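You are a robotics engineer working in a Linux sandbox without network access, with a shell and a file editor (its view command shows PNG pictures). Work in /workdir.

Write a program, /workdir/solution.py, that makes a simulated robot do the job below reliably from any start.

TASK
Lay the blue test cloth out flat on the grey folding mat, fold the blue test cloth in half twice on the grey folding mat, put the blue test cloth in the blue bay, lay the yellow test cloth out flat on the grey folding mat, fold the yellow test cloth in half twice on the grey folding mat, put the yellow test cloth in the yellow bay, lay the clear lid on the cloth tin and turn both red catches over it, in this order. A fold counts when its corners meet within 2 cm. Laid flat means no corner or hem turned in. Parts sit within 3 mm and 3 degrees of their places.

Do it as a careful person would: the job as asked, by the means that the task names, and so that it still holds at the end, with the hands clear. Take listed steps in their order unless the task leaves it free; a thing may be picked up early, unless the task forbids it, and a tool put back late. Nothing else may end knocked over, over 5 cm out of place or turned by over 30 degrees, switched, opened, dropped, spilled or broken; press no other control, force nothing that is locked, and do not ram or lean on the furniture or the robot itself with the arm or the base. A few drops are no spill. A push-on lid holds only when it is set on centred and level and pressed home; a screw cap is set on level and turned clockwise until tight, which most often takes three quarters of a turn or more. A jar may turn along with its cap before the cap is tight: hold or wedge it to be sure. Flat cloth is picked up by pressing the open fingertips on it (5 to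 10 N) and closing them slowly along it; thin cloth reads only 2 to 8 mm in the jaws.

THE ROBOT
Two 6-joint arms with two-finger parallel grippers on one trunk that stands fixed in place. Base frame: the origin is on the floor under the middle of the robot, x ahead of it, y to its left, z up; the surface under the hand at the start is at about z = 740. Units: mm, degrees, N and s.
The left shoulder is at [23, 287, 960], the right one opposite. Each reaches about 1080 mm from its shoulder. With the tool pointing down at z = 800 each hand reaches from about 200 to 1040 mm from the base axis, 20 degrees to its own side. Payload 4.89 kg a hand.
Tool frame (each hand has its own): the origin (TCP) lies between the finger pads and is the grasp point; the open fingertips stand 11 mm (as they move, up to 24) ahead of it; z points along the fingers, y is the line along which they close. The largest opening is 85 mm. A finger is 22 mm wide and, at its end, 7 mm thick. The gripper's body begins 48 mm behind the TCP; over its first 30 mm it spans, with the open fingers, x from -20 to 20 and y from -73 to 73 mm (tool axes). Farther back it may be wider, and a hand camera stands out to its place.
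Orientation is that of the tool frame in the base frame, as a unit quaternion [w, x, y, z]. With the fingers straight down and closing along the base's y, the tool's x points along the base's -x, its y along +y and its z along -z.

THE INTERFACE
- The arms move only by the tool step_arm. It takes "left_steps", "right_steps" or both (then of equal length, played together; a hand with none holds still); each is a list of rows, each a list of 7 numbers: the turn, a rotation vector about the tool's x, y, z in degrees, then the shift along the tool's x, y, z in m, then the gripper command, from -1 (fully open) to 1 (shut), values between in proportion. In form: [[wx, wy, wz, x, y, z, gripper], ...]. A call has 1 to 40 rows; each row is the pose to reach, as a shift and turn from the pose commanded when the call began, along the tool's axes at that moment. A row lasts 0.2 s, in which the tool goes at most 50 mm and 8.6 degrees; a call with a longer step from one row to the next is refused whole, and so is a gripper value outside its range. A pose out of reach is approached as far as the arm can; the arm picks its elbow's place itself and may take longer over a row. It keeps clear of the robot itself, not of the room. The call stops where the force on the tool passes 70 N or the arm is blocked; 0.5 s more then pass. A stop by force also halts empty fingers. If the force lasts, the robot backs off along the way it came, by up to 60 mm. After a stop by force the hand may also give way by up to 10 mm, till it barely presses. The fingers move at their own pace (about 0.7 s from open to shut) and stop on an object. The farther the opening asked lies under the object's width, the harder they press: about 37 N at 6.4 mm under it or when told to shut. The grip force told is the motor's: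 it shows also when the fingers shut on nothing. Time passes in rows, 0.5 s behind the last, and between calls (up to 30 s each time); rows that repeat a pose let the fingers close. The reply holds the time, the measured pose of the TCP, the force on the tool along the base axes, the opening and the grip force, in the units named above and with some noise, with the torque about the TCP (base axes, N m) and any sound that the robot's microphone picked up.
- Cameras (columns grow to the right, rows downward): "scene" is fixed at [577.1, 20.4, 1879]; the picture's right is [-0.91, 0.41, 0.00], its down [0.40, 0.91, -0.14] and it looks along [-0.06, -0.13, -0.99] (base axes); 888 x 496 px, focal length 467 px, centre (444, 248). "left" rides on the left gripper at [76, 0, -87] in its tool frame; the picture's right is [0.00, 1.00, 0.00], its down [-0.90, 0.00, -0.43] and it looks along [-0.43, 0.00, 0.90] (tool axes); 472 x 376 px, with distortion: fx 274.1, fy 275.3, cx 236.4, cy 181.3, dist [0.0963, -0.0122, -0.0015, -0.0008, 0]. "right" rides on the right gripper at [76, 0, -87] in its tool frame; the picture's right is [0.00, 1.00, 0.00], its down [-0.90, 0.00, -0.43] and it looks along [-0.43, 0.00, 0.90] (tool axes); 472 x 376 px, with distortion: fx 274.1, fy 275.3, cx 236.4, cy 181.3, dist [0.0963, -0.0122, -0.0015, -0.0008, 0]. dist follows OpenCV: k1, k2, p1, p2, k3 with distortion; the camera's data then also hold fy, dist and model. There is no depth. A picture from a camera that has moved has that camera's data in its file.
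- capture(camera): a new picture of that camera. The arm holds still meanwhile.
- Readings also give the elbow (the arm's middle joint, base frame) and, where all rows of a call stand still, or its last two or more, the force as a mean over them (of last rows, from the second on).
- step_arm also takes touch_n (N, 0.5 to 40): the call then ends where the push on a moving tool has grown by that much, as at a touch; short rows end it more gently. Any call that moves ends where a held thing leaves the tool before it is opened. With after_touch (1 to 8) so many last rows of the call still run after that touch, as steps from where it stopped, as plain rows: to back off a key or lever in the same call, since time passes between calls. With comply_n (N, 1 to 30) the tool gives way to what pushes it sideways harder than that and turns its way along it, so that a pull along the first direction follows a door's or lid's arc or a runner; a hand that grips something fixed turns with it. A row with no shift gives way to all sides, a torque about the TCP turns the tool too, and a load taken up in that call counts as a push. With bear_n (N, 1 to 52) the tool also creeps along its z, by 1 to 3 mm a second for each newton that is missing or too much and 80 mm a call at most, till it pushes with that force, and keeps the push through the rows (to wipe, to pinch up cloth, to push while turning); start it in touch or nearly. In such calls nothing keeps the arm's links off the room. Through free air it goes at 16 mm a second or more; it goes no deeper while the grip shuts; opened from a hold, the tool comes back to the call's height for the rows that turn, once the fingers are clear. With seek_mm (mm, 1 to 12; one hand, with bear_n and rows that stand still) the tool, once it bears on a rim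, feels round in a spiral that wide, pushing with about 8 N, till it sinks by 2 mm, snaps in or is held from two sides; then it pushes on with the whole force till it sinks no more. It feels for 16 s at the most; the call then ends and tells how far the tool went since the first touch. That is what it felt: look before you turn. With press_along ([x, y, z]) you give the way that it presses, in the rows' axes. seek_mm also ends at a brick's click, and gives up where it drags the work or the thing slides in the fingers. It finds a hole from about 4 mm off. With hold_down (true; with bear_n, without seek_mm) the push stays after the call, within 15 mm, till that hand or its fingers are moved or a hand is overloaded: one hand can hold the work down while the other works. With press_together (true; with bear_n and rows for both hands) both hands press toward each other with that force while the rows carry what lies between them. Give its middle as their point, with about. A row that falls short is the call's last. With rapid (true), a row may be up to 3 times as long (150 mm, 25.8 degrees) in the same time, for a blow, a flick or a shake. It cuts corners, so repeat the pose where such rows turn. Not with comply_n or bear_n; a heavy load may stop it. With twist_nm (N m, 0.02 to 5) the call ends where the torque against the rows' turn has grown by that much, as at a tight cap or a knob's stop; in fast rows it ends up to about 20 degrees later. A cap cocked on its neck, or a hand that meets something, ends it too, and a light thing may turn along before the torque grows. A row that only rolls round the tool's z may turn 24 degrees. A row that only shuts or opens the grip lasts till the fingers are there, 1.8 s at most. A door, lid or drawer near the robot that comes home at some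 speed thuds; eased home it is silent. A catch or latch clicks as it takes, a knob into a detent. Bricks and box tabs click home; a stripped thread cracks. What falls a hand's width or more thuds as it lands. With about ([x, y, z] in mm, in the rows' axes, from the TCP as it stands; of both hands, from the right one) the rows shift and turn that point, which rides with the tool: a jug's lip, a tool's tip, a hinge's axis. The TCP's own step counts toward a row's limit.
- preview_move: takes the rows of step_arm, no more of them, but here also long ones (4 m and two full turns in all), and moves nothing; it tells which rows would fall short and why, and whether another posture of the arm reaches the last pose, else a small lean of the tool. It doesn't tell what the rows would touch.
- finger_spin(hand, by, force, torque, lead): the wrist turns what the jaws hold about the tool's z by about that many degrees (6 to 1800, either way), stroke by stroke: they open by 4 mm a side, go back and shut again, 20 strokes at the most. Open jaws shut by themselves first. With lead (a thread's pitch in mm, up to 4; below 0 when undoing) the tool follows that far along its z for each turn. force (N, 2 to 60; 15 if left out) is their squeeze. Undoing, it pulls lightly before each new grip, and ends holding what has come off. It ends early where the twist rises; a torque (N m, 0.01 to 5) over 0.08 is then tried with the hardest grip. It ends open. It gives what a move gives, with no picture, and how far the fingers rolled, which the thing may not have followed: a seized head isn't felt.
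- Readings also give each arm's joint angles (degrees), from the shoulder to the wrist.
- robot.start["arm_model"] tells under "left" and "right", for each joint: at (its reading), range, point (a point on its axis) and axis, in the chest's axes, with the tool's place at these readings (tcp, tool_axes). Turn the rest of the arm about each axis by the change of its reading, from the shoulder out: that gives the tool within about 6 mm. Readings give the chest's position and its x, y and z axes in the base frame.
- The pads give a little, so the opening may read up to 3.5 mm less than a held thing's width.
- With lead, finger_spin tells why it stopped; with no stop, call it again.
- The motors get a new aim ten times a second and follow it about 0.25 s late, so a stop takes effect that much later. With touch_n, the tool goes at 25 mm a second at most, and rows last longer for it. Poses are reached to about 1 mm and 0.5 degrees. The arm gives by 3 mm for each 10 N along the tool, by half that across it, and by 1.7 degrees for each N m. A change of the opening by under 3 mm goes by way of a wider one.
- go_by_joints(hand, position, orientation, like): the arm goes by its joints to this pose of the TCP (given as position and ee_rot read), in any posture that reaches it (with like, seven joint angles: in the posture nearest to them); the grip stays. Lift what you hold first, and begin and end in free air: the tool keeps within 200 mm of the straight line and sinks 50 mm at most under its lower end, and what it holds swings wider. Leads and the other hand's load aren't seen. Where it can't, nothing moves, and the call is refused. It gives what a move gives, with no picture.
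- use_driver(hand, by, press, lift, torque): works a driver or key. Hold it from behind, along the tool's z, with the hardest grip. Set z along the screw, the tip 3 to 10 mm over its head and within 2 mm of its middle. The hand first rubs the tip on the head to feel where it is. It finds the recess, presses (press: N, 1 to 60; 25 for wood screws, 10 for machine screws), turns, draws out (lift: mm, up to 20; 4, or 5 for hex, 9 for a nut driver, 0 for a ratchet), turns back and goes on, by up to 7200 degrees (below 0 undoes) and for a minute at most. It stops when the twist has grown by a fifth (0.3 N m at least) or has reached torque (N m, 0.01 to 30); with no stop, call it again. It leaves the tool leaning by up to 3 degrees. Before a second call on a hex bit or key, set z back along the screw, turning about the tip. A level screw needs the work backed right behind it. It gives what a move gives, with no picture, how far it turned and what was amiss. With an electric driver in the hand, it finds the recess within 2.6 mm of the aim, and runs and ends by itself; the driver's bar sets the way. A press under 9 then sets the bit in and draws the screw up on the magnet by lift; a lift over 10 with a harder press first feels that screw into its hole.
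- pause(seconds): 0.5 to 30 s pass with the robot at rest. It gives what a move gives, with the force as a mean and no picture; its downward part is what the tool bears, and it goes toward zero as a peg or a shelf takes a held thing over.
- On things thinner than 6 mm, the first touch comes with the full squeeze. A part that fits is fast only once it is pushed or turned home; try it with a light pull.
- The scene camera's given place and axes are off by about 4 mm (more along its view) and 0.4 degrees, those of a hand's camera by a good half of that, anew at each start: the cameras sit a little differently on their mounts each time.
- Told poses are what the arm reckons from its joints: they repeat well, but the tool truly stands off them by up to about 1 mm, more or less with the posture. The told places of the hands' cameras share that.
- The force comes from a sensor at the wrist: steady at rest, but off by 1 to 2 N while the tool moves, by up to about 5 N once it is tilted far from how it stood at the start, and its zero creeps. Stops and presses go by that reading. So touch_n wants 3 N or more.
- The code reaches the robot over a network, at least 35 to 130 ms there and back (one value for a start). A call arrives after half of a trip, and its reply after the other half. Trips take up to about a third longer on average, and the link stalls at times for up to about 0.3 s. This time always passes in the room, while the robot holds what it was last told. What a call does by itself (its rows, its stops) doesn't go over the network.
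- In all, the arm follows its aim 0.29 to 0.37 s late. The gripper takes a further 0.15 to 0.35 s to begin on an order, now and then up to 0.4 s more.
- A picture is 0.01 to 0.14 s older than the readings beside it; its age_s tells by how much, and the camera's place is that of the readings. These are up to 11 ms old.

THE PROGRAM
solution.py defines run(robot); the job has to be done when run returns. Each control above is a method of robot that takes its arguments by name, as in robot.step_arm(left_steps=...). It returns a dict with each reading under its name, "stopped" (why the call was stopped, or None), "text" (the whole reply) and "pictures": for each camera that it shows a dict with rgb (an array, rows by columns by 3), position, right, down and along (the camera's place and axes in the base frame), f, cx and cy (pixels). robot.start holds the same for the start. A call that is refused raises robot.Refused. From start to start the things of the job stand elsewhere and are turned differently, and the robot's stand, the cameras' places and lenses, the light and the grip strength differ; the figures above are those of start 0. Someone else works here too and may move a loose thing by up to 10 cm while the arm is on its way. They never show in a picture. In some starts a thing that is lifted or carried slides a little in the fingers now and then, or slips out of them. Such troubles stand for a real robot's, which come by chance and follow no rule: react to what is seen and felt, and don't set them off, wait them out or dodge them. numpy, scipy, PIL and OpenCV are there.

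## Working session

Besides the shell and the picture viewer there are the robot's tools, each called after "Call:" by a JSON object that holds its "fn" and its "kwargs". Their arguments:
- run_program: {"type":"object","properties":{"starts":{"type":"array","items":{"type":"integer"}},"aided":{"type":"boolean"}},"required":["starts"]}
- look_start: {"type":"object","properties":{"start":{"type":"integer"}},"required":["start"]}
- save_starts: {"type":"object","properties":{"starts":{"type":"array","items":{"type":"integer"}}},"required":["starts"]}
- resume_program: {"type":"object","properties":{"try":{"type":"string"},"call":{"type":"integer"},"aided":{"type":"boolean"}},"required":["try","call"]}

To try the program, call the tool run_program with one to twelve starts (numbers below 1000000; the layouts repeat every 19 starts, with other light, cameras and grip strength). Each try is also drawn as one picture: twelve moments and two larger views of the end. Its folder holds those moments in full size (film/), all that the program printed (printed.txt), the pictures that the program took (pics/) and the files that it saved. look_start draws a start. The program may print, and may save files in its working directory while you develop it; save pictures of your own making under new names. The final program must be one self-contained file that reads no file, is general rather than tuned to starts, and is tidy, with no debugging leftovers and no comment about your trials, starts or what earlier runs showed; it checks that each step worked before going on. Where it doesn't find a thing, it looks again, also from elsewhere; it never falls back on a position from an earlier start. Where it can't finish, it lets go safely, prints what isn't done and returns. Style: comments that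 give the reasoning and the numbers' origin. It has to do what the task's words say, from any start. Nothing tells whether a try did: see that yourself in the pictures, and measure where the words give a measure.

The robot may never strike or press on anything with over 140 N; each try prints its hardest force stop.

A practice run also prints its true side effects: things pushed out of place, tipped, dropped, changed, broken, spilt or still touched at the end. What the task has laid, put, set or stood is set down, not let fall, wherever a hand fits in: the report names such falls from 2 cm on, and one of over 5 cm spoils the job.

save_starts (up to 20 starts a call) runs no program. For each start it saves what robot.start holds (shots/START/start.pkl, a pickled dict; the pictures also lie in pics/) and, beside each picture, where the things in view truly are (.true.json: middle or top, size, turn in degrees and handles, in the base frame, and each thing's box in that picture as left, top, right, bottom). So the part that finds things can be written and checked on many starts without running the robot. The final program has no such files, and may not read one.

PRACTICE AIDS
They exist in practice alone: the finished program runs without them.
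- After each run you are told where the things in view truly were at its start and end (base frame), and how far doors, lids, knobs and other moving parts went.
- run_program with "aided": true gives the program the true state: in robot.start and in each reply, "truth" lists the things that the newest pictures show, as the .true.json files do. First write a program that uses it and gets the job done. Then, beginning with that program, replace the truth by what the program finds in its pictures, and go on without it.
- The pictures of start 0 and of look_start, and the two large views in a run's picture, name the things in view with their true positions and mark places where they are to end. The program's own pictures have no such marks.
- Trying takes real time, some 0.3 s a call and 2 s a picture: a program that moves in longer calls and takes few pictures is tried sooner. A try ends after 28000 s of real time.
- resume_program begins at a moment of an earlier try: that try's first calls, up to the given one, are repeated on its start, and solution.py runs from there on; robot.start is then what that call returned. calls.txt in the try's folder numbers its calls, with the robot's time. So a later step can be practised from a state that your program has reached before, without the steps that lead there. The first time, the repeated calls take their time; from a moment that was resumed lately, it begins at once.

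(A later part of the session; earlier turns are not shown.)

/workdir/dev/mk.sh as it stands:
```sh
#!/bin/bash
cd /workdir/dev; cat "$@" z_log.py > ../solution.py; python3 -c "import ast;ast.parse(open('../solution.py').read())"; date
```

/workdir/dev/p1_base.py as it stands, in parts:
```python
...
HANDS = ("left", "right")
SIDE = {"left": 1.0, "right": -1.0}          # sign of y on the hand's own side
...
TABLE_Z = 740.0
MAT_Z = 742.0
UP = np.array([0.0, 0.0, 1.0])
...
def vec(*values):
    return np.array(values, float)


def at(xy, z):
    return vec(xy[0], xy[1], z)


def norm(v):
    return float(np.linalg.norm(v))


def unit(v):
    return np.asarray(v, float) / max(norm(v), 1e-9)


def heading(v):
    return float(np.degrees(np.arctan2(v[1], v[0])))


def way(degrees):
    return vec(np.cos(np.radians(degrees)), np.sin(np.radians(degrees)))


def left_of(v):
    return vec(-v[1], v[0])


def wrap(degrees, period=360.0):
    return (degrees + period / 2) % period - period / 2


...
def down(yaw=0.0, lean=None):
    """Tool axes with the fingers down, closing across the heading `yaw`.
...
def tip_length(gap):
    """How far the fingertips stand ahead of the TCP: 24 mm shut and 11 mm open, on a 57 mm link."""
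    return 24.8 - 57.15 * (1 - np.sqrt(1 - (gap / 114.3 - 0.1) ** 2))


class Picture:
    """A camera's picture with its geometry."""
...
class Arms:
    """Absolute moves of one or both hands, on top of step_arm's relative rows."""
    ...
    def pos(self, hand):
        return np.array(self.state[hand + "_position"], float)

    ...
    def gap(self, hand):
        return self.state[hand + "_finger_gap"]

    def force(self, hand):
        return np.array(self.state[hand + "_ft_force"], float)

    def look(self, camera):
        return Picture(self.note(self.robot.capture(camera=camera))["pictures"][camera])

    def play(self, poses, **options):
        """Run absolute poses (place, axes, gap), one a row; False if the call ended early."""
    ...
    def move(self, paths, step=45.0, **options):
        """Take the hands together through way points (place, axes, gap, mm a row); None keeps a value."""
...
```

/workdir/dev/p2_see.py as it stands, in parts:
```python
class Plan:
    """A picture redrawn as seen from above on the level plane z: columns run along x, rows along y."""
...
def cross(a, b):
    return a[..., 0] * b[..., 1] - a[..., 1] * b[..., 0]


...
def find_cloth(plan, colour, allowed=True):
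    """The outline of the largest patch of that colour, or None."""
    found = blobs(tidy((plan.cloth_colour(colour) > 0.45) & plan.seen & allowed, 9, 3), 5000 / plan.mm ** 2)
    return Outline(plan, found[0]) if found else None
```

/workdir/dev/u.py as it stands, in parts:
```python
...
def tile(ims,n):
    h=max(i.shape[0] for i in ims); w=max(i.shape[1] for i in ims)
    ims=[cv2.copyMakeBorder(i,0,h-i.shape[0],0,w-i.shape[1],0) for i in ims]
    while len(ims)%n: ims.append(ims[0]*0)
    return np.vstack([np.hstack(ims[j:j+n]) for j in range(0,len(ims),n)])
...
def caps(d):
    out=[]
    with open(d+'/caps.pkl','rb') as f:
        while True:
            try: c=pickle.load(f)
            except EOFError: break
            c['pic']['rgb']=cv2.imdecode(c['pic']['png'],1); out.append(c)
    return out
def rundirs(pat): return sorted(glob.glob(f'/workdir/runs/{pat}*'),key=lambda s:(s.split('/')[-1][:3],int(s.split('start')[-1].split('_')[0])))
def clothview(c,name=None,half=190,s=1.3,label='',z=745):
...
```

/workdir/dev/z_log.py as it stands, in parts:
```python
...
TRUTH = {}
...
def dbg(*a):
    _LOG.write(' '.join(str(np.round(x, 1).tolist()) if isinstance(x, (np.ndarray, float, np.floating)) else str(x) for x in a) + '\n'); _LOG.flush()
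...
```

View /workdir/dev/v/s.jpg

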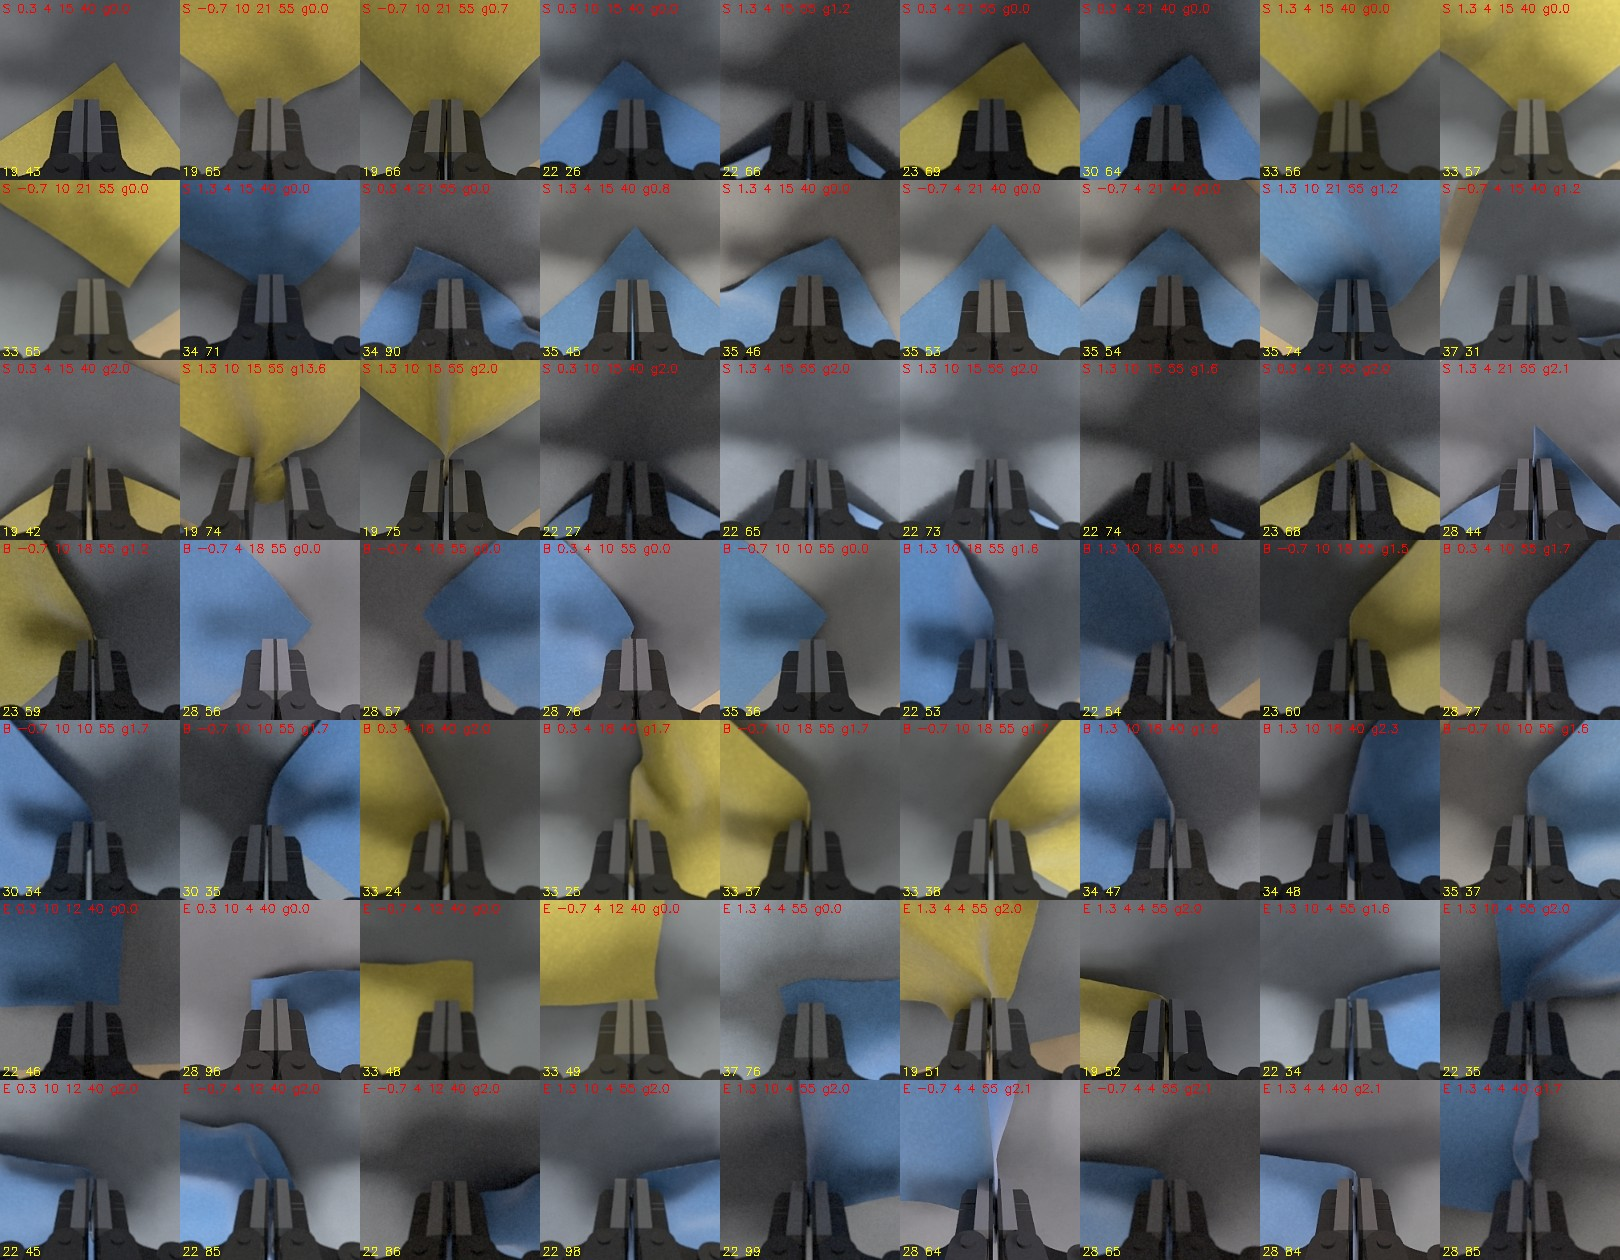

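```bash
cd /workdir/dev; cat > after.py <<'E'
import re,sys
from u import *
ims=[]
for d in rundirs(sys.argv[1]):
    log=open(d+'/log.txt').read().split('\n'); C={c['n']:c for c in caps(d)}
    for i,l in enumerate(log):
        if l.startswith('KW'):
            kw=' '.join(x.split('=')[1] for x in l.split()[1:])
            nxt=[(j,x) for j,x in enumerate(log) if j>i and x.startswith(('WIDTH','TRUE'))]
            if len(nxt)<2 or nxt[0][1][0]!='W': continue
            j,t=nxt[1]; c=C[int(log[j-1].split()[0][1:])]
            im=clothview(c,t.split()[2],half=165,s=1.25,label=d.split('start')[-1]+' '+kw+' s'+re.findall(r'sense (\S+)',log[i+1])[0]+' '+t.split()[-2])
            ims.append((kw,im))
ims.sort(key=lambda x:x[0])
cv2.imwrite('v/s.jpg',tile([im for k,im in ims if k[0] in sys.argv[2]],6),[1,90])
E
rm -f v/s.jpg; python3 after.py 008 BE; grep -B6 -A6 "WIDTH 390" ../runs/008_start19/log.txt | cut -c1-260;  grep -B3 -A3 "WIDTH 278" ../runs/008_start30/log.txt | cut -c1-260; grep -B3 -A3 "WIDTH 252" ../runs/008_start41/log.txt | cut -c1-260
```

```text
[74 587s t=None] capture  {'camera': 'left'}
[75 588s t=None] capture  {'camera': 'right'}
[76 600s t=219.2] step_arm 14  l:[315.2, 52.7, 1060.3] F[-0.1, -0.3, 0.1] g13.6/14.1 r:[314.9, -177.1, 1058.9] F[0.4, 0.1, 0.0] g2.0/7.1
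[77 605s t=220.7] step_arm 17 {'touch_n': 3.0} l:[315.0, 62.2, 1060.1] F[-0.4, -0.9, -0.2] g13.6/14.5 r:[314.4, -185.8, 1059.1] F[-0.1, 0.3, -0.1] g2.0/6.9 STOP stopped in row 4 (left hand): the force on the tool changed by as much
[78 609s t=221.8] step_arm 15 {'touch_n': 3.0} l:[315.1, 64.3, 1060.2] F[-0.2, 0.2, -0.4] g6.8/0.0 r:[315.1, -188.5, 1059.1] F[0.6, -0.4, 0.0] g2.0/6.8 STOP stopped in row 3 (left hand): the force on the tool changed by as much
[79 621s t=225.4] step_arm 14 {'touch_n': 3.0} l:[314.6, 132.9, 1059.9] F[-0.3, -0.8, 0.0] g0.0/16.1 r:[314.8, -257.2, 1060.4] F[0.1, 0.3, -0.4] g2.0/7.1
WIDTH 390.1 0.6
[80 636s t=229.5] step_arm 16  l:[670.6, 134.6, 769.0] F[-0.2, -0.3, 0.0] g0.0/16.6 r:[669.8, -258.9, 767.3] F[-0.1, -0.2, 0.2] g2.0/6.8
[81 642s t=232.3] step_arm 7  l:[670.7, 134.7, 860.0] F[-0.3, -0.4, -0.6] g40.1/0.0 r:[669.8, -258.7, 860.3] F[0.1, -0.4, -0.5] g40.1/0.0
[82 644s t=234.7] step_arm 8  l:[424.6, 257.0, 1019.3] F[-0.3, -0.3, -0.4] g40.1/0.1 r:[556.8, -81.3, 1102.1] F[0.3, 0.0, 0.1] g84.7/0.1
[83 645s t=None] capture  {'camera': 'right'}
TRUE it8 yellow [[313.0, -285.0, 712.0], [441.0, -349.0, 741.0], [677.0, -246.0, 748.0], [449.0, -202.0, 760.0]] 0.51 767.0
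AREA 34010.0 False 5
[35 251s t=None] capture  {'camera': 'right'}
[36 263s t=85.1] step_arm 12  l:[745.7, 61.2, 1059.4] F[-0.2, 0.0, 0.1] g1.7/20.5 r:[745.0, -186.4, 1059.9] F[0.0, -0.1, 0.7] g1.7/15.5
[37 270s t=86.8] step_arm 15 {'touch_n': 3.0} l:[745.6, 76.5, 1059.3] F[-0.1, -0.5, 0.2] g1.7/20.8 r:[745.1, -201.5, 1059.9] F[0.3, -0.1, -0.1] g0.0/7.6 STOP stopped in row 5 (left hand): the force on the tool changed by as much
WIDTH 278.0 0.2
[38 284s t=90.3] step_arm 14  l:[470.1, 77.1, 768.3] F[0.5, 0.0, 0.8] g1.7/20.8 r:[470.1, -200.3, 767.7] F[0.3, 0.0, 0.4] g0.0/8.0
[39 292s t=93.0] step_arm 7  l:[470.0, 77.3, 859.5] F[0.2, -0.2, 0.2] g40.3/0.0 r:[469.5, -200.4, 859.8] F[0.1, -0.2, -0.2] g40.0/0.1
[40 294s t=95.1] step_arm 7  l:[475.1, 257.9, 1020.0] F[0.0, -0.3, -0.2] g40.3/0.1 r:[606.1, -81.5, 1102.9] F[0.1, -0.5, -0.2] g84.7/0.0
[68 548s t=None] capture  {'camera': 'right'}
[69 564s t=187.6] step_arm 14  l:[364.9, -4.1, 1060.0] F[0.1, 0.0, -0.3] g1.3/7.6 r:[364.5, -220.3, 1059.4] F[0.7, -0.3, 0.0] g1.9/6.1
[70 569s t=189.3] step_arm 18 {'touch_n': 3.0} l:[365.0, 13.3, 1060.0] F[0.1, -0.2, -0.5] g0.0/0.6 r:[363.9, -238.7, 1059.7] F[-0.3, -0.4, -0.5] g1.9/6.4 STOP stopped in row 6 (left hand): the held thing left the tool; the comman
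WIDTH 252.0 -0.1
[71 588s t=193.3] step_arm 16  l:[720.6, 12.9, 769.1] F[-0.8, -0.2, 0.6] g0.0/0.6 r:[721.2, -236.2, 769.3] F[-0.3, -0.3, 1.0] g2.4/6.4
[72 596s t=196.1] step_arm 7  l:[720.6, 13.0, 859.9] F[-0.7, 0.1, -0.2] g40.0/0.1 r:[720.4, -236.4, 859.7] F[0.2, -0.5, 0.1] g40.3/0.1
[73 601s t=199.4] step_arm 13  l:[474.9, 208.6, 1019.7] F[-0.1, -0.3, 0.1] g40.0/0.0 r:[606.0, -132.5, 1103.0] F[1.0, -0.5, 0.0] g85.1/0.1
```

View /workdir/dev/v/s.jpg

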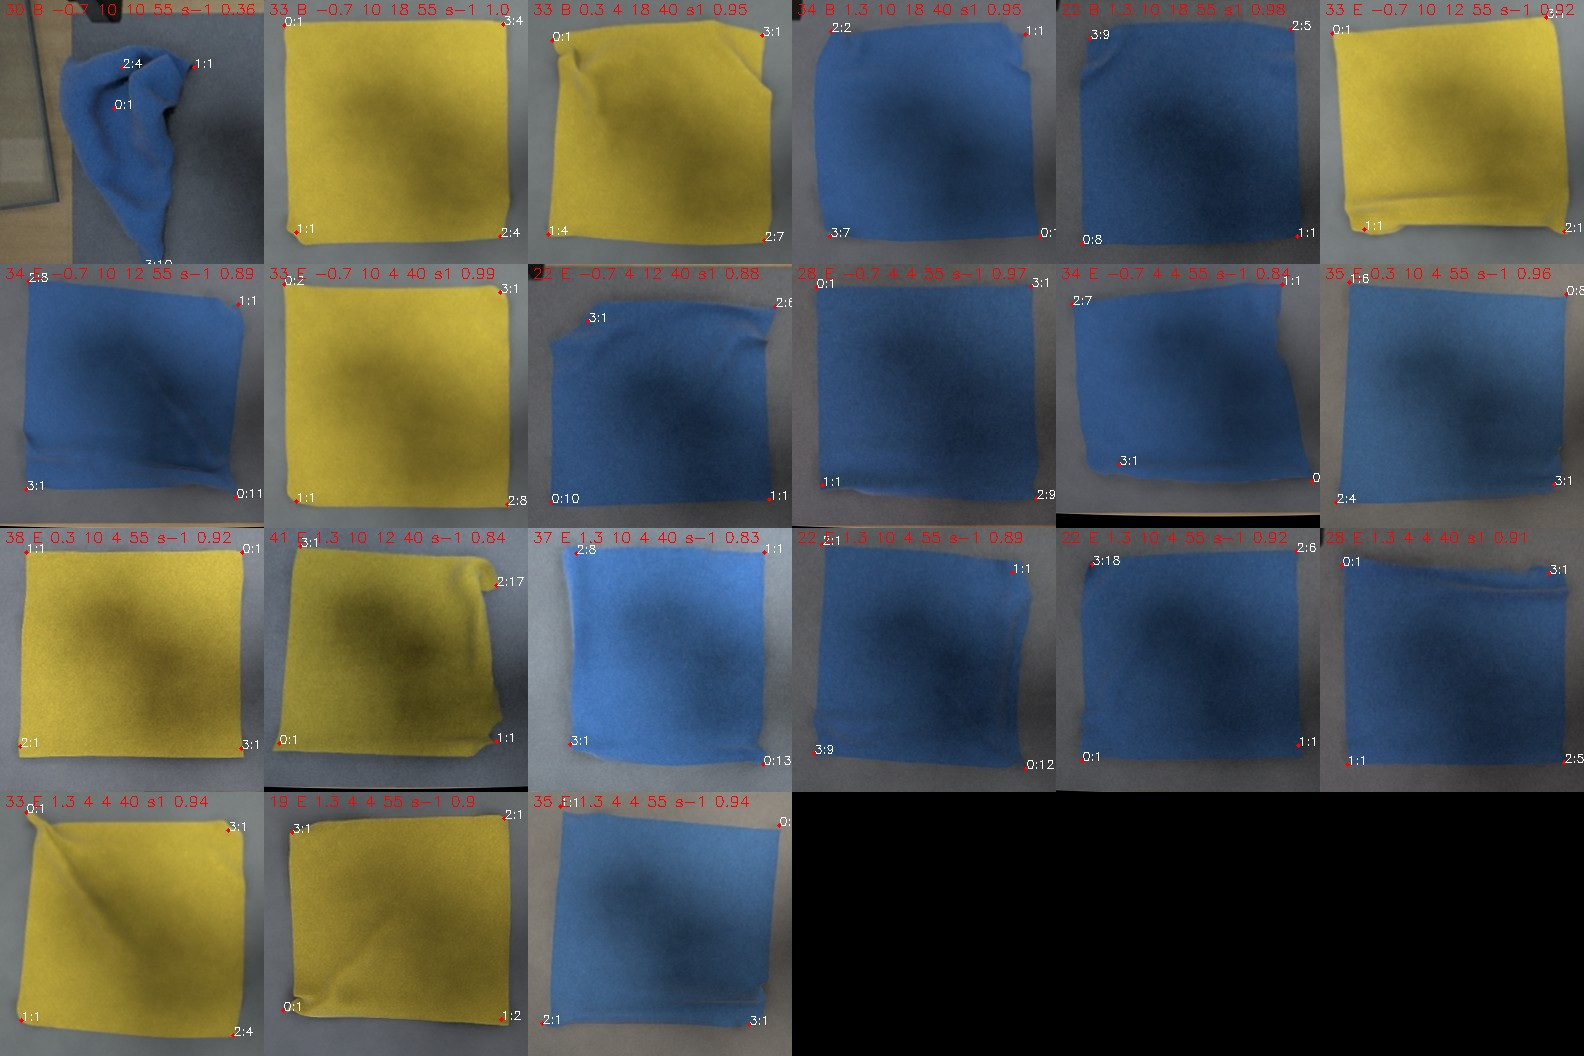

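```bash
cd /workdir/dev; cat > g3.py <<'E'
import re,sys
from u import *
R=[];A=[]
for d in rundirs(sys.argv[1]):
    log=open(d+'/log.txt').read().split('\n'); C={c['n']:c for c in caps(d)}
    name=[l for l in log if l.startswith('TRUE')][0].split()[2]
    for i,l in enumerate(log):
        if l.startswith('AREA') and float(log[i-1].split()[-2])>.93:
            oc=np.array(eval(re.findall(r'\[\[.*\]\]',log[i-1])[0]))
            A.append((name[0],d.split('start')[-1],log[i-1].split()[-2],round(float(l.split()[1])/float(log[i-1].split()[-2])),np.linalg.norm(oc-np.roll(oc,1,0),axis=1).round().astype(int).tolist()))
        if l.startswith('KW'):
            kw=' '.join(x.split('=')[1] for x in l.split()[1:]); s=int(re.findall(r'sense (\S+)',log[i+1])[0])
            g={}
            for l2 in log[i+2:i+10]:
                for h,p,gg in re.findall(r'([lr]):(\[\S+ \S+ \S+\]) F\[\S+ \S+ \S+\] g(\S+)/',l2): g[h]=(np.array(eval(p)),float(gg))
                if l2.startswith('short'): break
                if 'capture' in l2:
                    c=C[int(l2.split()[0][1:])]; t=c['truth'].get(name+' test cloth')
                    if not t: break
                    oc=np.array(t['own_corners']); e=g['l'][0]-g['r'][0]; e/=np.linalg.norm(e); n=np.array([e[1],-e[0],0])*s
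                    out=kw+' '+name[0]
                    for h in 'lr':
                        p,gg=g[h]; q=oc[np.argmin(np.linalg.norm(oc-p,axis=1))]-p
                        if gg>1: out+=f" ({q@n:.0f},{q@e*(1 if h=='l' else -1):.0f},{q[2]+25:.0f})"
                    R.append(out); break
print('; '.join(sorted(r for r in R if r[0]!='S' and '(' in r))); print(*sorted(A),sep='\n')
E
python3 g3.py 008
```

```text
B -0.7 10 10 55 b (1,-1,0); B -0.7 10 10 55 b (1,-2,9) (3,-2,3); B -0.7 10 18 55 y (-0,0,2) (3,-1,11); B -0.7 10 18 55 y (-0,1,1) (0,0,7); B -0.7 4 10 40 y (-9,-0,15); B -0.7 4 18 55 y (-2,2,7); B 0.3 4 10 55 b (0,0,0); B 0.3 4 18 40 y (0,0,0) (-2,1,20); B 1.3 10 18 40 b (2,-2,11) (2,4,-8); B 1.3 10 18 55 b (3,-2,12) (0,-0,0); E -0.7 10 12 55 b (6,5,13) (0,19,21); E -0.7 10 12 55 y (-0,-4,2) (1,4,16); E -0.7 10 4 40 y (0,10,14) (0,6,-2); E -0.7 10 4 55 y (0,17,-2); E -0.7 4 12 40 b (14,-8,-19) (0,12,8); E -0.7 4 4 55 b (-0,13,1) (-0,10,8); E -0.7 4 4 55 b (18,5,-4) (1,7,0); E 0.3 10 12 40 b (-0,-4,23); E 0.3 10 4 40 b (1,8,10); E 0.3 10 4 55 b (-0,11,14) (0,9,2); E 0.3 10 4 55 y (-0,10,0) (-0,11,1); E 1.3 10 12 40 y (1,10,1) (1,19,-1); E 1.3 10 4 40 b (20,-1,-14) (0,5,20); E 1.3 10 4 55 b (-0,8,14) (0,10,2); E 1.3 10 4 55 b (0,12,13) (-0,17,15); E 1.3 4 4 40 b (1,13,2) (-0,-5,1); E 1.3 4 4 40 y (0,7,0) (0,7,-0); E 1.3 4 4 55 b (-1,11,1) (-0,0,1); E 1.3 4 4 55 b (4,-1,-1); E 1.3 4 4 55 y (0,19,14) (1,5,1)
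('b', '22', '0.95', 76026, [269, 258, 243, 263])
('b', '22', '0.98', 75518, [256, 269, 259, 251])
('b', '28', '0.97', 73898, [269, 248, 268, 265])
('b', '28', '0.98', 75171, [259, 247, 271, 260])
('b', '34', '0.95', 74321, [262, 254, 243, 257])
('b', '35', '0.94', 73650, [252, 274, 272, 259])
('b', '35', '0.96', 74574, [239, 271, 275, 273])
('y', '23', '0.94', 74733, [243, 263, 274, 273])
('y', '23', '0.94', 75573, [244, 268, 264, 262])
('y', '23', '0.96', 75533, [240, 259, 267, 267])
('y', '33', '0.94', 76106, [254, 259, 266, 256])
('y', '33', '0.95', 75858, [262, 242, 269, 256])
('y', '33', '0.96', 76302, [272, 262, 264, 261])
('y', '33', '0.99', 77261, [270, 271, 263, 266])
('y', '33', '1.0', 76182, [273, 259, 255, 264])
('y', '33', '1.0', 76399, [273, 261, 256, 268])
('y', '41', '0.97', 74231, [265, 266, 258, 261])
```

```bash
cd /workdir/dev; cat > x8.py <<'E'

def cloth(name): return TRUTH[name + ' test cloth']
def corners(name): return np.array(cloth(name)['own_corners'])
def tell(name, tag=''): dbg('TRUE', tag, name, corners(name), str(cloth(name)['lies_open']), cloth(name)['top_z'])
CLOTH = 270.0

def tips(place, axes, gap, step=None):
    """The way point that puts the fingertips, not the TCP, at this place."""
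    return place - axes[:, 2] * tip_length(gap), axes, gap, step

class Bite:
    def __init__(s, rim, inward, depth=34, yaw=None):
        s.rim, s.inward, s.depth = rim, unit(inward), depth
        s.spot = rim + depth * s.inward
        s.yaw = wrap(heading(inward) + 90, 180) if yaw is None else yaw + wrap(heading(inward) + 90 - yaw, 180)

class Job:
    def __init__(s, robot):
        s.arms = Arms(robot); s.robot = robot
        s.mat = np.array(TRUTH['grey folding mat']['top'][:2]); s.grey = {}
        s.rng = np.random.default_rng(int(robot.start['pictures']['scene']['f']*10))
    def park(s, h): return (at(s.mat + vec(-120, SIDE[h]*340), 1020), down(0), None)
    def view(s, xy, height=460, lean=-10):
        a = s.arms; axes = down(0, vec(lean, 0))
        cam = at(xy, MAT_Z) - height / np.cos(np.radians(16+lean)) * (down(0, vec(lean+16, 0))[:, 2])
        tcp = cam - axes @ vec(76, 0, -87)
        a.move({'right': [(tcp, axes, 85)], 'left': [s.park('left')]})
        pic = a.look('right')
        if 'right' not in s.grey:
            pl = Plan(pic, s.mat, vec(170, 220), mm=4); s.grey['right'] = np.median(pl.rgb[pl.seen], 0)
        return pic
    def see(s, colour, xy=None, **kw):
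        xy = s.mat if xy is None else xy
        pic = s.view(xy, **kw); pl = Plan(pic, xy, vec(260, 300), grey=s.grey["right"], z=MAT_Z+3)
        return find_cloth(pl, colour, pl.xy[..., 1] > s.mat[1] - 262)
    def pinch(s, bites, press=1.3, toe=2.0, stride=12, margin=14, pin=1.0):
        a = s.arms
        def pose(b, gap, lift, step=None):
            floor = MAT_Z if np.all(np.abs(b.rim - s.mat) < (183, 238)) else TABLE_Z
            wide = b.depth + margin
            z = floor + (gap / 2 + 3) * np.sin(np.radians(toe)) + lift
            return tips(at(b.spot - b.inward * (wide - pin * (wide - gap)) / 2, z), down(b.yaw, b.inward * toe), gap, step)
        ok = a.move({h: [pose(b, b.depth + margin, 70), pose(b, b.depth + margin, 10), pose(b, b.depth + margin, -press, 6), ()] for h, b in bites.items()})
        if not ok: dbg('short'); return False
        n = int(round((max(b.depth for b in bites.values()) + margin) / stride))
        a.play({h: [pose(b, g, -press + 0.5 * (1 - g / (b.depth + margin)))[:3] for g in list(np.linspace(b.depth + margin, 0, n + 1)[1:]) + [0]] for h, b in bites.items()})
        if any(a.gap(h) > 8 for h in bites):
            a.play({h: [pose(b, 0, 0)[:3]] * 2 for h, b in bites.items()})
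        a.move({h: [pose(b, 0, 20, 12)] for h, b in bites.items()})
        dbg('GRIP', *[a.gap(h) for h in bites])
        return all(a.gap(h) > 1.0 for h in bites)
    def release(s, hands, onward=vec(0, 0), gap=30):
        a = s.arms
        a.move({h: [(None, None, gap), (), (a.pos(h) + at(onward * 30, 20), None, None, 20), (a.pos(h) + at(onward * 30, 70),)] for h in hands})
    def fetch(s, colour):
        a = s.arms
        s.view(s.mat)
        for k in range(4):
            c = np.array(cloth(colour)['centre'][:2])
            o = s.see(colour, c, lean=10, height=380)
            good = [k for k in o.corners if norm(k.tip - vec(60, -420)) < 880]
            k = min(good, key=lambda k: abs(k.angle - 85) + 0.1 * norm(k.tip - vec(60, -420)) + 15 * s.rng.random())
            b = Bite(k.tip, k.inward, 40)
            dbg('FETCH', k.tip, k.angle)
            if s.pinch({'right': b}): break
            s.release(['right'])
        m = s.mat
        a.move({'right': [(at(b.spot - vec(60, 0), 950),), (at(m + vec(30, 230), 1130), down(0)), (), (), tips(at(m + vec(0, -170), 765), down(0, vec(0, 20)), 0, 35)]})
        held = [a.pos('right')[:2]]
        s.release(['right'], vec(0, -1))
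        return held
    def spread(s, o, pair, kind='B', depth=36, tilt=25, high=28, **kw):
        a = s.arms; m = s.mat
        l, r = sorted(pair, key=lambda k: -k.tip[1] + 0.15 * k.tip[0])
        rho = wrap(90 - heading(l.tip - r.tip))
        sense = 1 if cross(l.tip - r.tip, o.centre - r.tip) > 0 else -1
        e = unit(l.tip - r.tip); n = sense * left_of(e)
        if kind == 'E': bites = {'left': Bite(l.tip - 12 * e, n, depth), 'right': Bite(r.tip + 12 * e, n, depth)}
        else: bites = {'left': Bite(l.tip, l.inward, depth), 'right': Bite(r.tip, r.inward, depth)}
        pts = {h: b.spot for h, b in bites.items()}
        best = None
        for fl in (-180, 0, 180):
            for fr in (-180, 0, 180):
                y = {'left': bites['left'].yaw + fl, 'right': bites['right'].yaw + fr}
                cam = {h: pts[h] - 85 * way(y[h]) for h in HANDS}
                gap_ = min(norm(cam['left'] - cam['right']) + 20, norm(cam['left'] - pts['right']), norm(cam['right'] - pts['left']))
                ext = max(max(abs(y[h]), abs(y[h] + rho)) for h in HANDS)
                cost = sum(abs(y[h] + rho / 2) for h in HANDS) + 8 * max(0, 140 - gap_) + 50 * max(0, ext - 145)
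                if best is None or cost < best[0]: best = cost, y
        yaw = best[1]
        for h in HANDS: bites[h].yaw = yaw[h]
        dbg('PAIR', l.tip, r.tip, 'ang', l.angle, r.angle, 'rho', rho, 'sense', sense, yaw)
        if not s.pinch(bites, **kw):
            s.release(HANDS); return None
        rho = wrap(90 - heading(pts['left'] - pts['right']))
        mid = (pts['left'] + pts['right']) / 2; w = norm(pts['left'] - pts['right']) / 2
        x0 = max(m[0] - 220, 250) if sense > 0 else min(m[0] + 190, 745)
        goal = vec(x0, m[1] + 20)
        path = {h: [] for h in HANDS}
        for t, z in ((0.0, 850), (0.15, 950), (0.4, 1020), (0.7, 1045), (1, 1045)):
            for h in HANDS:
                path[h].append((at(mid + t * (goal - mid) + SIDE[h] * (w - 4) * way(90 - rho * (1 - t)), z), down(yaw[h] + rho * t)))
        if not a.move(path): dbg('short hang')
        for k in range(3):
            if a.force('right')[1] - a.force('left')[1] > 1.5 or min(a.gap(h) for h in HANDS) < 1: break
            if a.move({h: [(at(goal + vec(0, SIDE[h] * 180), 1045), None, None, 3.5)] for h in HANDS}, touch_n=3.0): break
        w = (a.pos('left')[1] - a.pos('right')[1]) / 2
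        pull = (a.force('right')[1] - a.force('left')[1]) / 2
        dbg('WIDTH', 2 * w, pull, a.gap('left'), a.gap('right'))
        w -= min(6, 1 + pull * 1.2)
        x1 = m[0] + sense * (135 - depth - 0.3 * high)
        y = lambda h: goal[1] + SIDE[h] * w
        ax = lambda h, t: down(yaw[h] + rho, vec(-sense * tilt * t, 0))
        if not a.move({h: [tips(vec(x0, y(h), 1000), ax(h, 0), 0), tips(vec(x1 - sense * 45, y(h), 765 + high), ax(h, 1), 0, 35), tips(vec(x1, y(h), 742 + high), ax(h, 1), 0, 20)] for h in HANDS}): dbg('short lay')
        held = [vec(x1, y(h)) for h in HANDS]
        dbg('HELD', held[0], held[1])
        s.release(HANDS, vec(sense, 0))
        return held
    def fold(s, bites, goals, tilt=25, high=20, peak=75, lead=None, **kw):
        a = s.arms
        if not s.pinch(bites, **kw):
            a.move({h: [(a.pos(h) - UP * 10,)] for h in bites})
            s.release(list(bites), -next(iter(bites.values())).inward); return False
        path = {}
        for h, b in bites.items():
            d = unit(goals[h] - b.rim); end = goals[h] - d * (b.depth + 0.35 * high + 2)
            spin = wrap(heading(d) - heading(b.inward)) * 2
            path[h] = [tips(at(b.spot + t * (end - b.spot), MAT_Z + z), down(b.yaw + t * spin, -d * tilt * k), 0, 20) for t, z, k in ((.2, .7 * peak, 0), (.5, peak, .2), (.8, max(high + 15, .7 * peak), .8), (1, high, 1))]
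            dbg('END', h, end, goals[h])
        if not a.move(path): dbg('short fold')
        s.release(list(bites), d)
        return True
    def choose(s, o, held):
        ks = o.corners
        def depth(p):
            return norm(p - held[0]) if len(held) == 1 else abs(cross(unit(held[1] - held[0]), p - held[0]))
        deep = max(depth(k.tip) for k in ks)
        def true(k):
            p = np.exp(-((k.angle - 90) / 28) ** 2) * (0.5 + 0.5 * min(1, min(k.edges) / 70))
            return p * (1.0 if depth(k.tip) > deep - 15 else 0.7 if depth(k.tip) > 0.4 * deep else 0.35) + 0.03
        best = None
        for i, p in enumerate(ks):
            for q in ks[:i]:
                d = norm(p.tip + 36 * p.inward - q.tip - 36 * q.inward)
                if d < 140 or d > 400: continue
                n = len(o.points); gapn = abs(p.index - q.index); arc = 2 * min(gapn, n - gapn)
                v = true(p) * true(q) * (1 if d < 245 else 0.25) * (1 if arc < 310 else 0.5) * np.exp(0.3 * s.rng.normal())
                if best is None or v > best[0]: best = v, (p, q)
        return best[1] if best else None

def quad(o):
    """corners: near-left, near-right, far-right, far-left, from lines through the four sides"""
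    (cx, cy), (w, h), ang = cv2.minAreaRect(o.points.astype(np.float32))
    u = way(wrap(ang, 90)); v = left_of(u); c = vec(cx, cy)
    lines = []
    for n, t in ((-u, v), (-v, u), (u, v), (v, u)):
        d = (o.points - c) @ n; s_ = (o.points - c) @ t
        sel = (d > 0.7 * d.max()) & (np.abs(s_) < 0.85 * np.abs(s_).max())
        k = np.polyfit(s_[sel], d[sel], 1); lines.append((n - k[0] * t, k[1]))
    return np.array([c + np.linalg.solve([lines[i - 1][0], lines[i][0]], [lines[i - 1][1], lines[i][1]]) for i in range(4)])
E
cat > e8.py <<'E'
def run(robot):
    j = Job(robot); a = j.arms; rng = j.rng
    pick = lambda *v: v[rng.integers(len(v))]
    colour = 'blue' if rng.random() < .5 else 'yellow'
    held = j.fetch(colour); good = 0
    for it in range(8):
        o = j.see(colour); tell(colour, f'it{it}')
        dbg('AREA', o.area, o.whole, len(o.corners))
        if cloth(colour)['lies_open'] >= (.95 if it < 6 else .9) and it >= 3: break
        if it == 7: return
        oc = corners(colour)[:, :2]
        near = [min(o.corners, key=lambda k: norm(k.tip - c)) for c in oc]
        ok = [norm(k.tip - c) < 20 and sorted(norm(c - d) for d in oc)[1] > 35 for k, c in zip(near, oc)]
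        pairs = [(near[i], near[i - 1]) for i in range(4) if ok[i] and ok[i - 1] and norm(oc[i] - oc[i - 1]) > 180]
        if pairs: pair = max(pairs, key=lambda p: sum(min(norm(k.tip - h) for h in held) for k in p) + 0.5 * abs(p[0].tip[1] - p[1].tip[1]))
        else: pair = j.choose(o, held)
        if pair is None:
            dbg('nopair'); held = j.fetch(colour); continue
        kw = {}
        if pairs and cloth(colour)['lies_open'] > .7:
            kw = dict(kind=pick('B', 'E'), depth=pick(30, 38), tilt=pick(0, 28), high=pick(12, 35))
            dbg('KW', *[f'{k}={v}' for k, v in kw.items()])
        held = j.spread(o, pair, **kw) or held
    for k in range(3):
        q = quad(o); e = unit(q[3] - q[2]); n = left_of(e); dep = pick(30, 38)
        kw = dict(tilt=pick(15, 30), high=pick(12, 25)); dbg('FOLD1', dep, kw, q)
        e2 = unit(q[0] - q[1])
        ok = j.fold({'left': Bite(q[3] - 14 * e, n, dep, -90), 'right': Bite(q[2] + 14 * e, n, dep, 90)}, {'left': q[0] - 14 * e2, 'right': q[1] + 14 * e2}, **kw)
        o = j.see(colour); tell(colour, 'fold1')
        if ok: break
    for k in range(3):
        q = quad(o); e = unit(q[3] - q[0]); n = -left_of(e); dep = pick(32, 40); e2 = unit(q[2] - q[1])
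        two = pick(0, 1); kw = dict(tilt=pick(15, 30), high=pick(14, 25), toe=4); dbg('FOLD2', two, dep, kw, q)
        if two:
            bs = {'left': Bite(q[0] + 12 * e, n, dep, 0), 'right': Bite(q[3] - 12 * e, n, dep, 170)}
            ok = j.fold(bs, {'left': q[1] + 12 * e2, 'right': q[2] - 12 * e2}, **kw)
        else: ok = j.fold({'right': Bite((q[0] + q[3]) / 2, n, dep, 0)}, {'right': (q[1] + q[2]) / 2}, **kw)
        o = j.see(colour); tell(colour, 'fold2')
        if ok: break
    bay = np.array(TRUTH[colour + ' bay']['top'][:2])
    for k in range(3):
        q = quad(o); e = unit(q[3] - q[0]); n = -left_of(e); dep = pick(34, 44); dbg('CARRY', dep, q)
        b = Bite((q[0] + q[3]) / 2, n, dep, 0)
        if j.pinch({'right': b}, toe=6): break
        j.release(['right']); o = j.see(colour)
    half = norm(q[0] - q[1]) / 2; L = 2 * half - dep
    T = lambda xy, z, t, st=None: tips(at(xy, z), down(0, vec(0, -t)), 0, st)
    a.move({'right': [T(b.spot + n * 20, 800, 0, 20), T(b.spot + n * 60, 930, 10)]}); a.look('scene'); tell(colour, 'hang')
    ok = a.move({'right': [T(bay + vec(0, 12 - half), 930, 25), (), T(bay + vec(0, 12 - half), 750 + L, 25, 25), T(bay + vec(0, half - dep - 25), 785, 25, 15), T(bay + vec(0, half - dep), 762, 25, 12)]})
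    if not ok: dbg('short bay')
    a.move({'right': [(None, None, 30), (), (a.pos('right') + vec(0, 20, 40), None, None, 15), (a.pos('right') + vec(0, 60, 150),)]})
    a.move({'right': [(at(bay + vec(-100, 110), 1000), down(0, vec(0, -20)), 85)]}); a.look('right'); tell(colour, 'bay')
E
./mk.sh p1_base.py p2_see.py x8.py e8.py; cat > t2.py <<'E'
exec(open('p1_base.py').read()+open('p2_see.py').read()+open('x8.py').read())
import u
c=u.caps('../runs/008_start33')[-1]
pic=Picture(c['pic']); m=np.array(c['truth']['grey folding mat']['top'][:2])
pl=Plan(pic,m,vec(260,300),grey=(120,125,120)); o=find_cloth(pl,'yellow'); print(quad(o).round(), c['truth']['yellow test cloth']['own_corners'])
E
python3 t2.py
```

```text
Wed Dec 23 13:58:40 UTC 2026
[[ 361.   59.]
 [ 358. -219.]
 [ 634. -218.]
 [ 634.   62.]] [[636.0, 62.0, 744.0], [365.0, 46.0, 743.0], [361.0, -217.0, 750.0], [627.0, -208.0, 743.0]]
```

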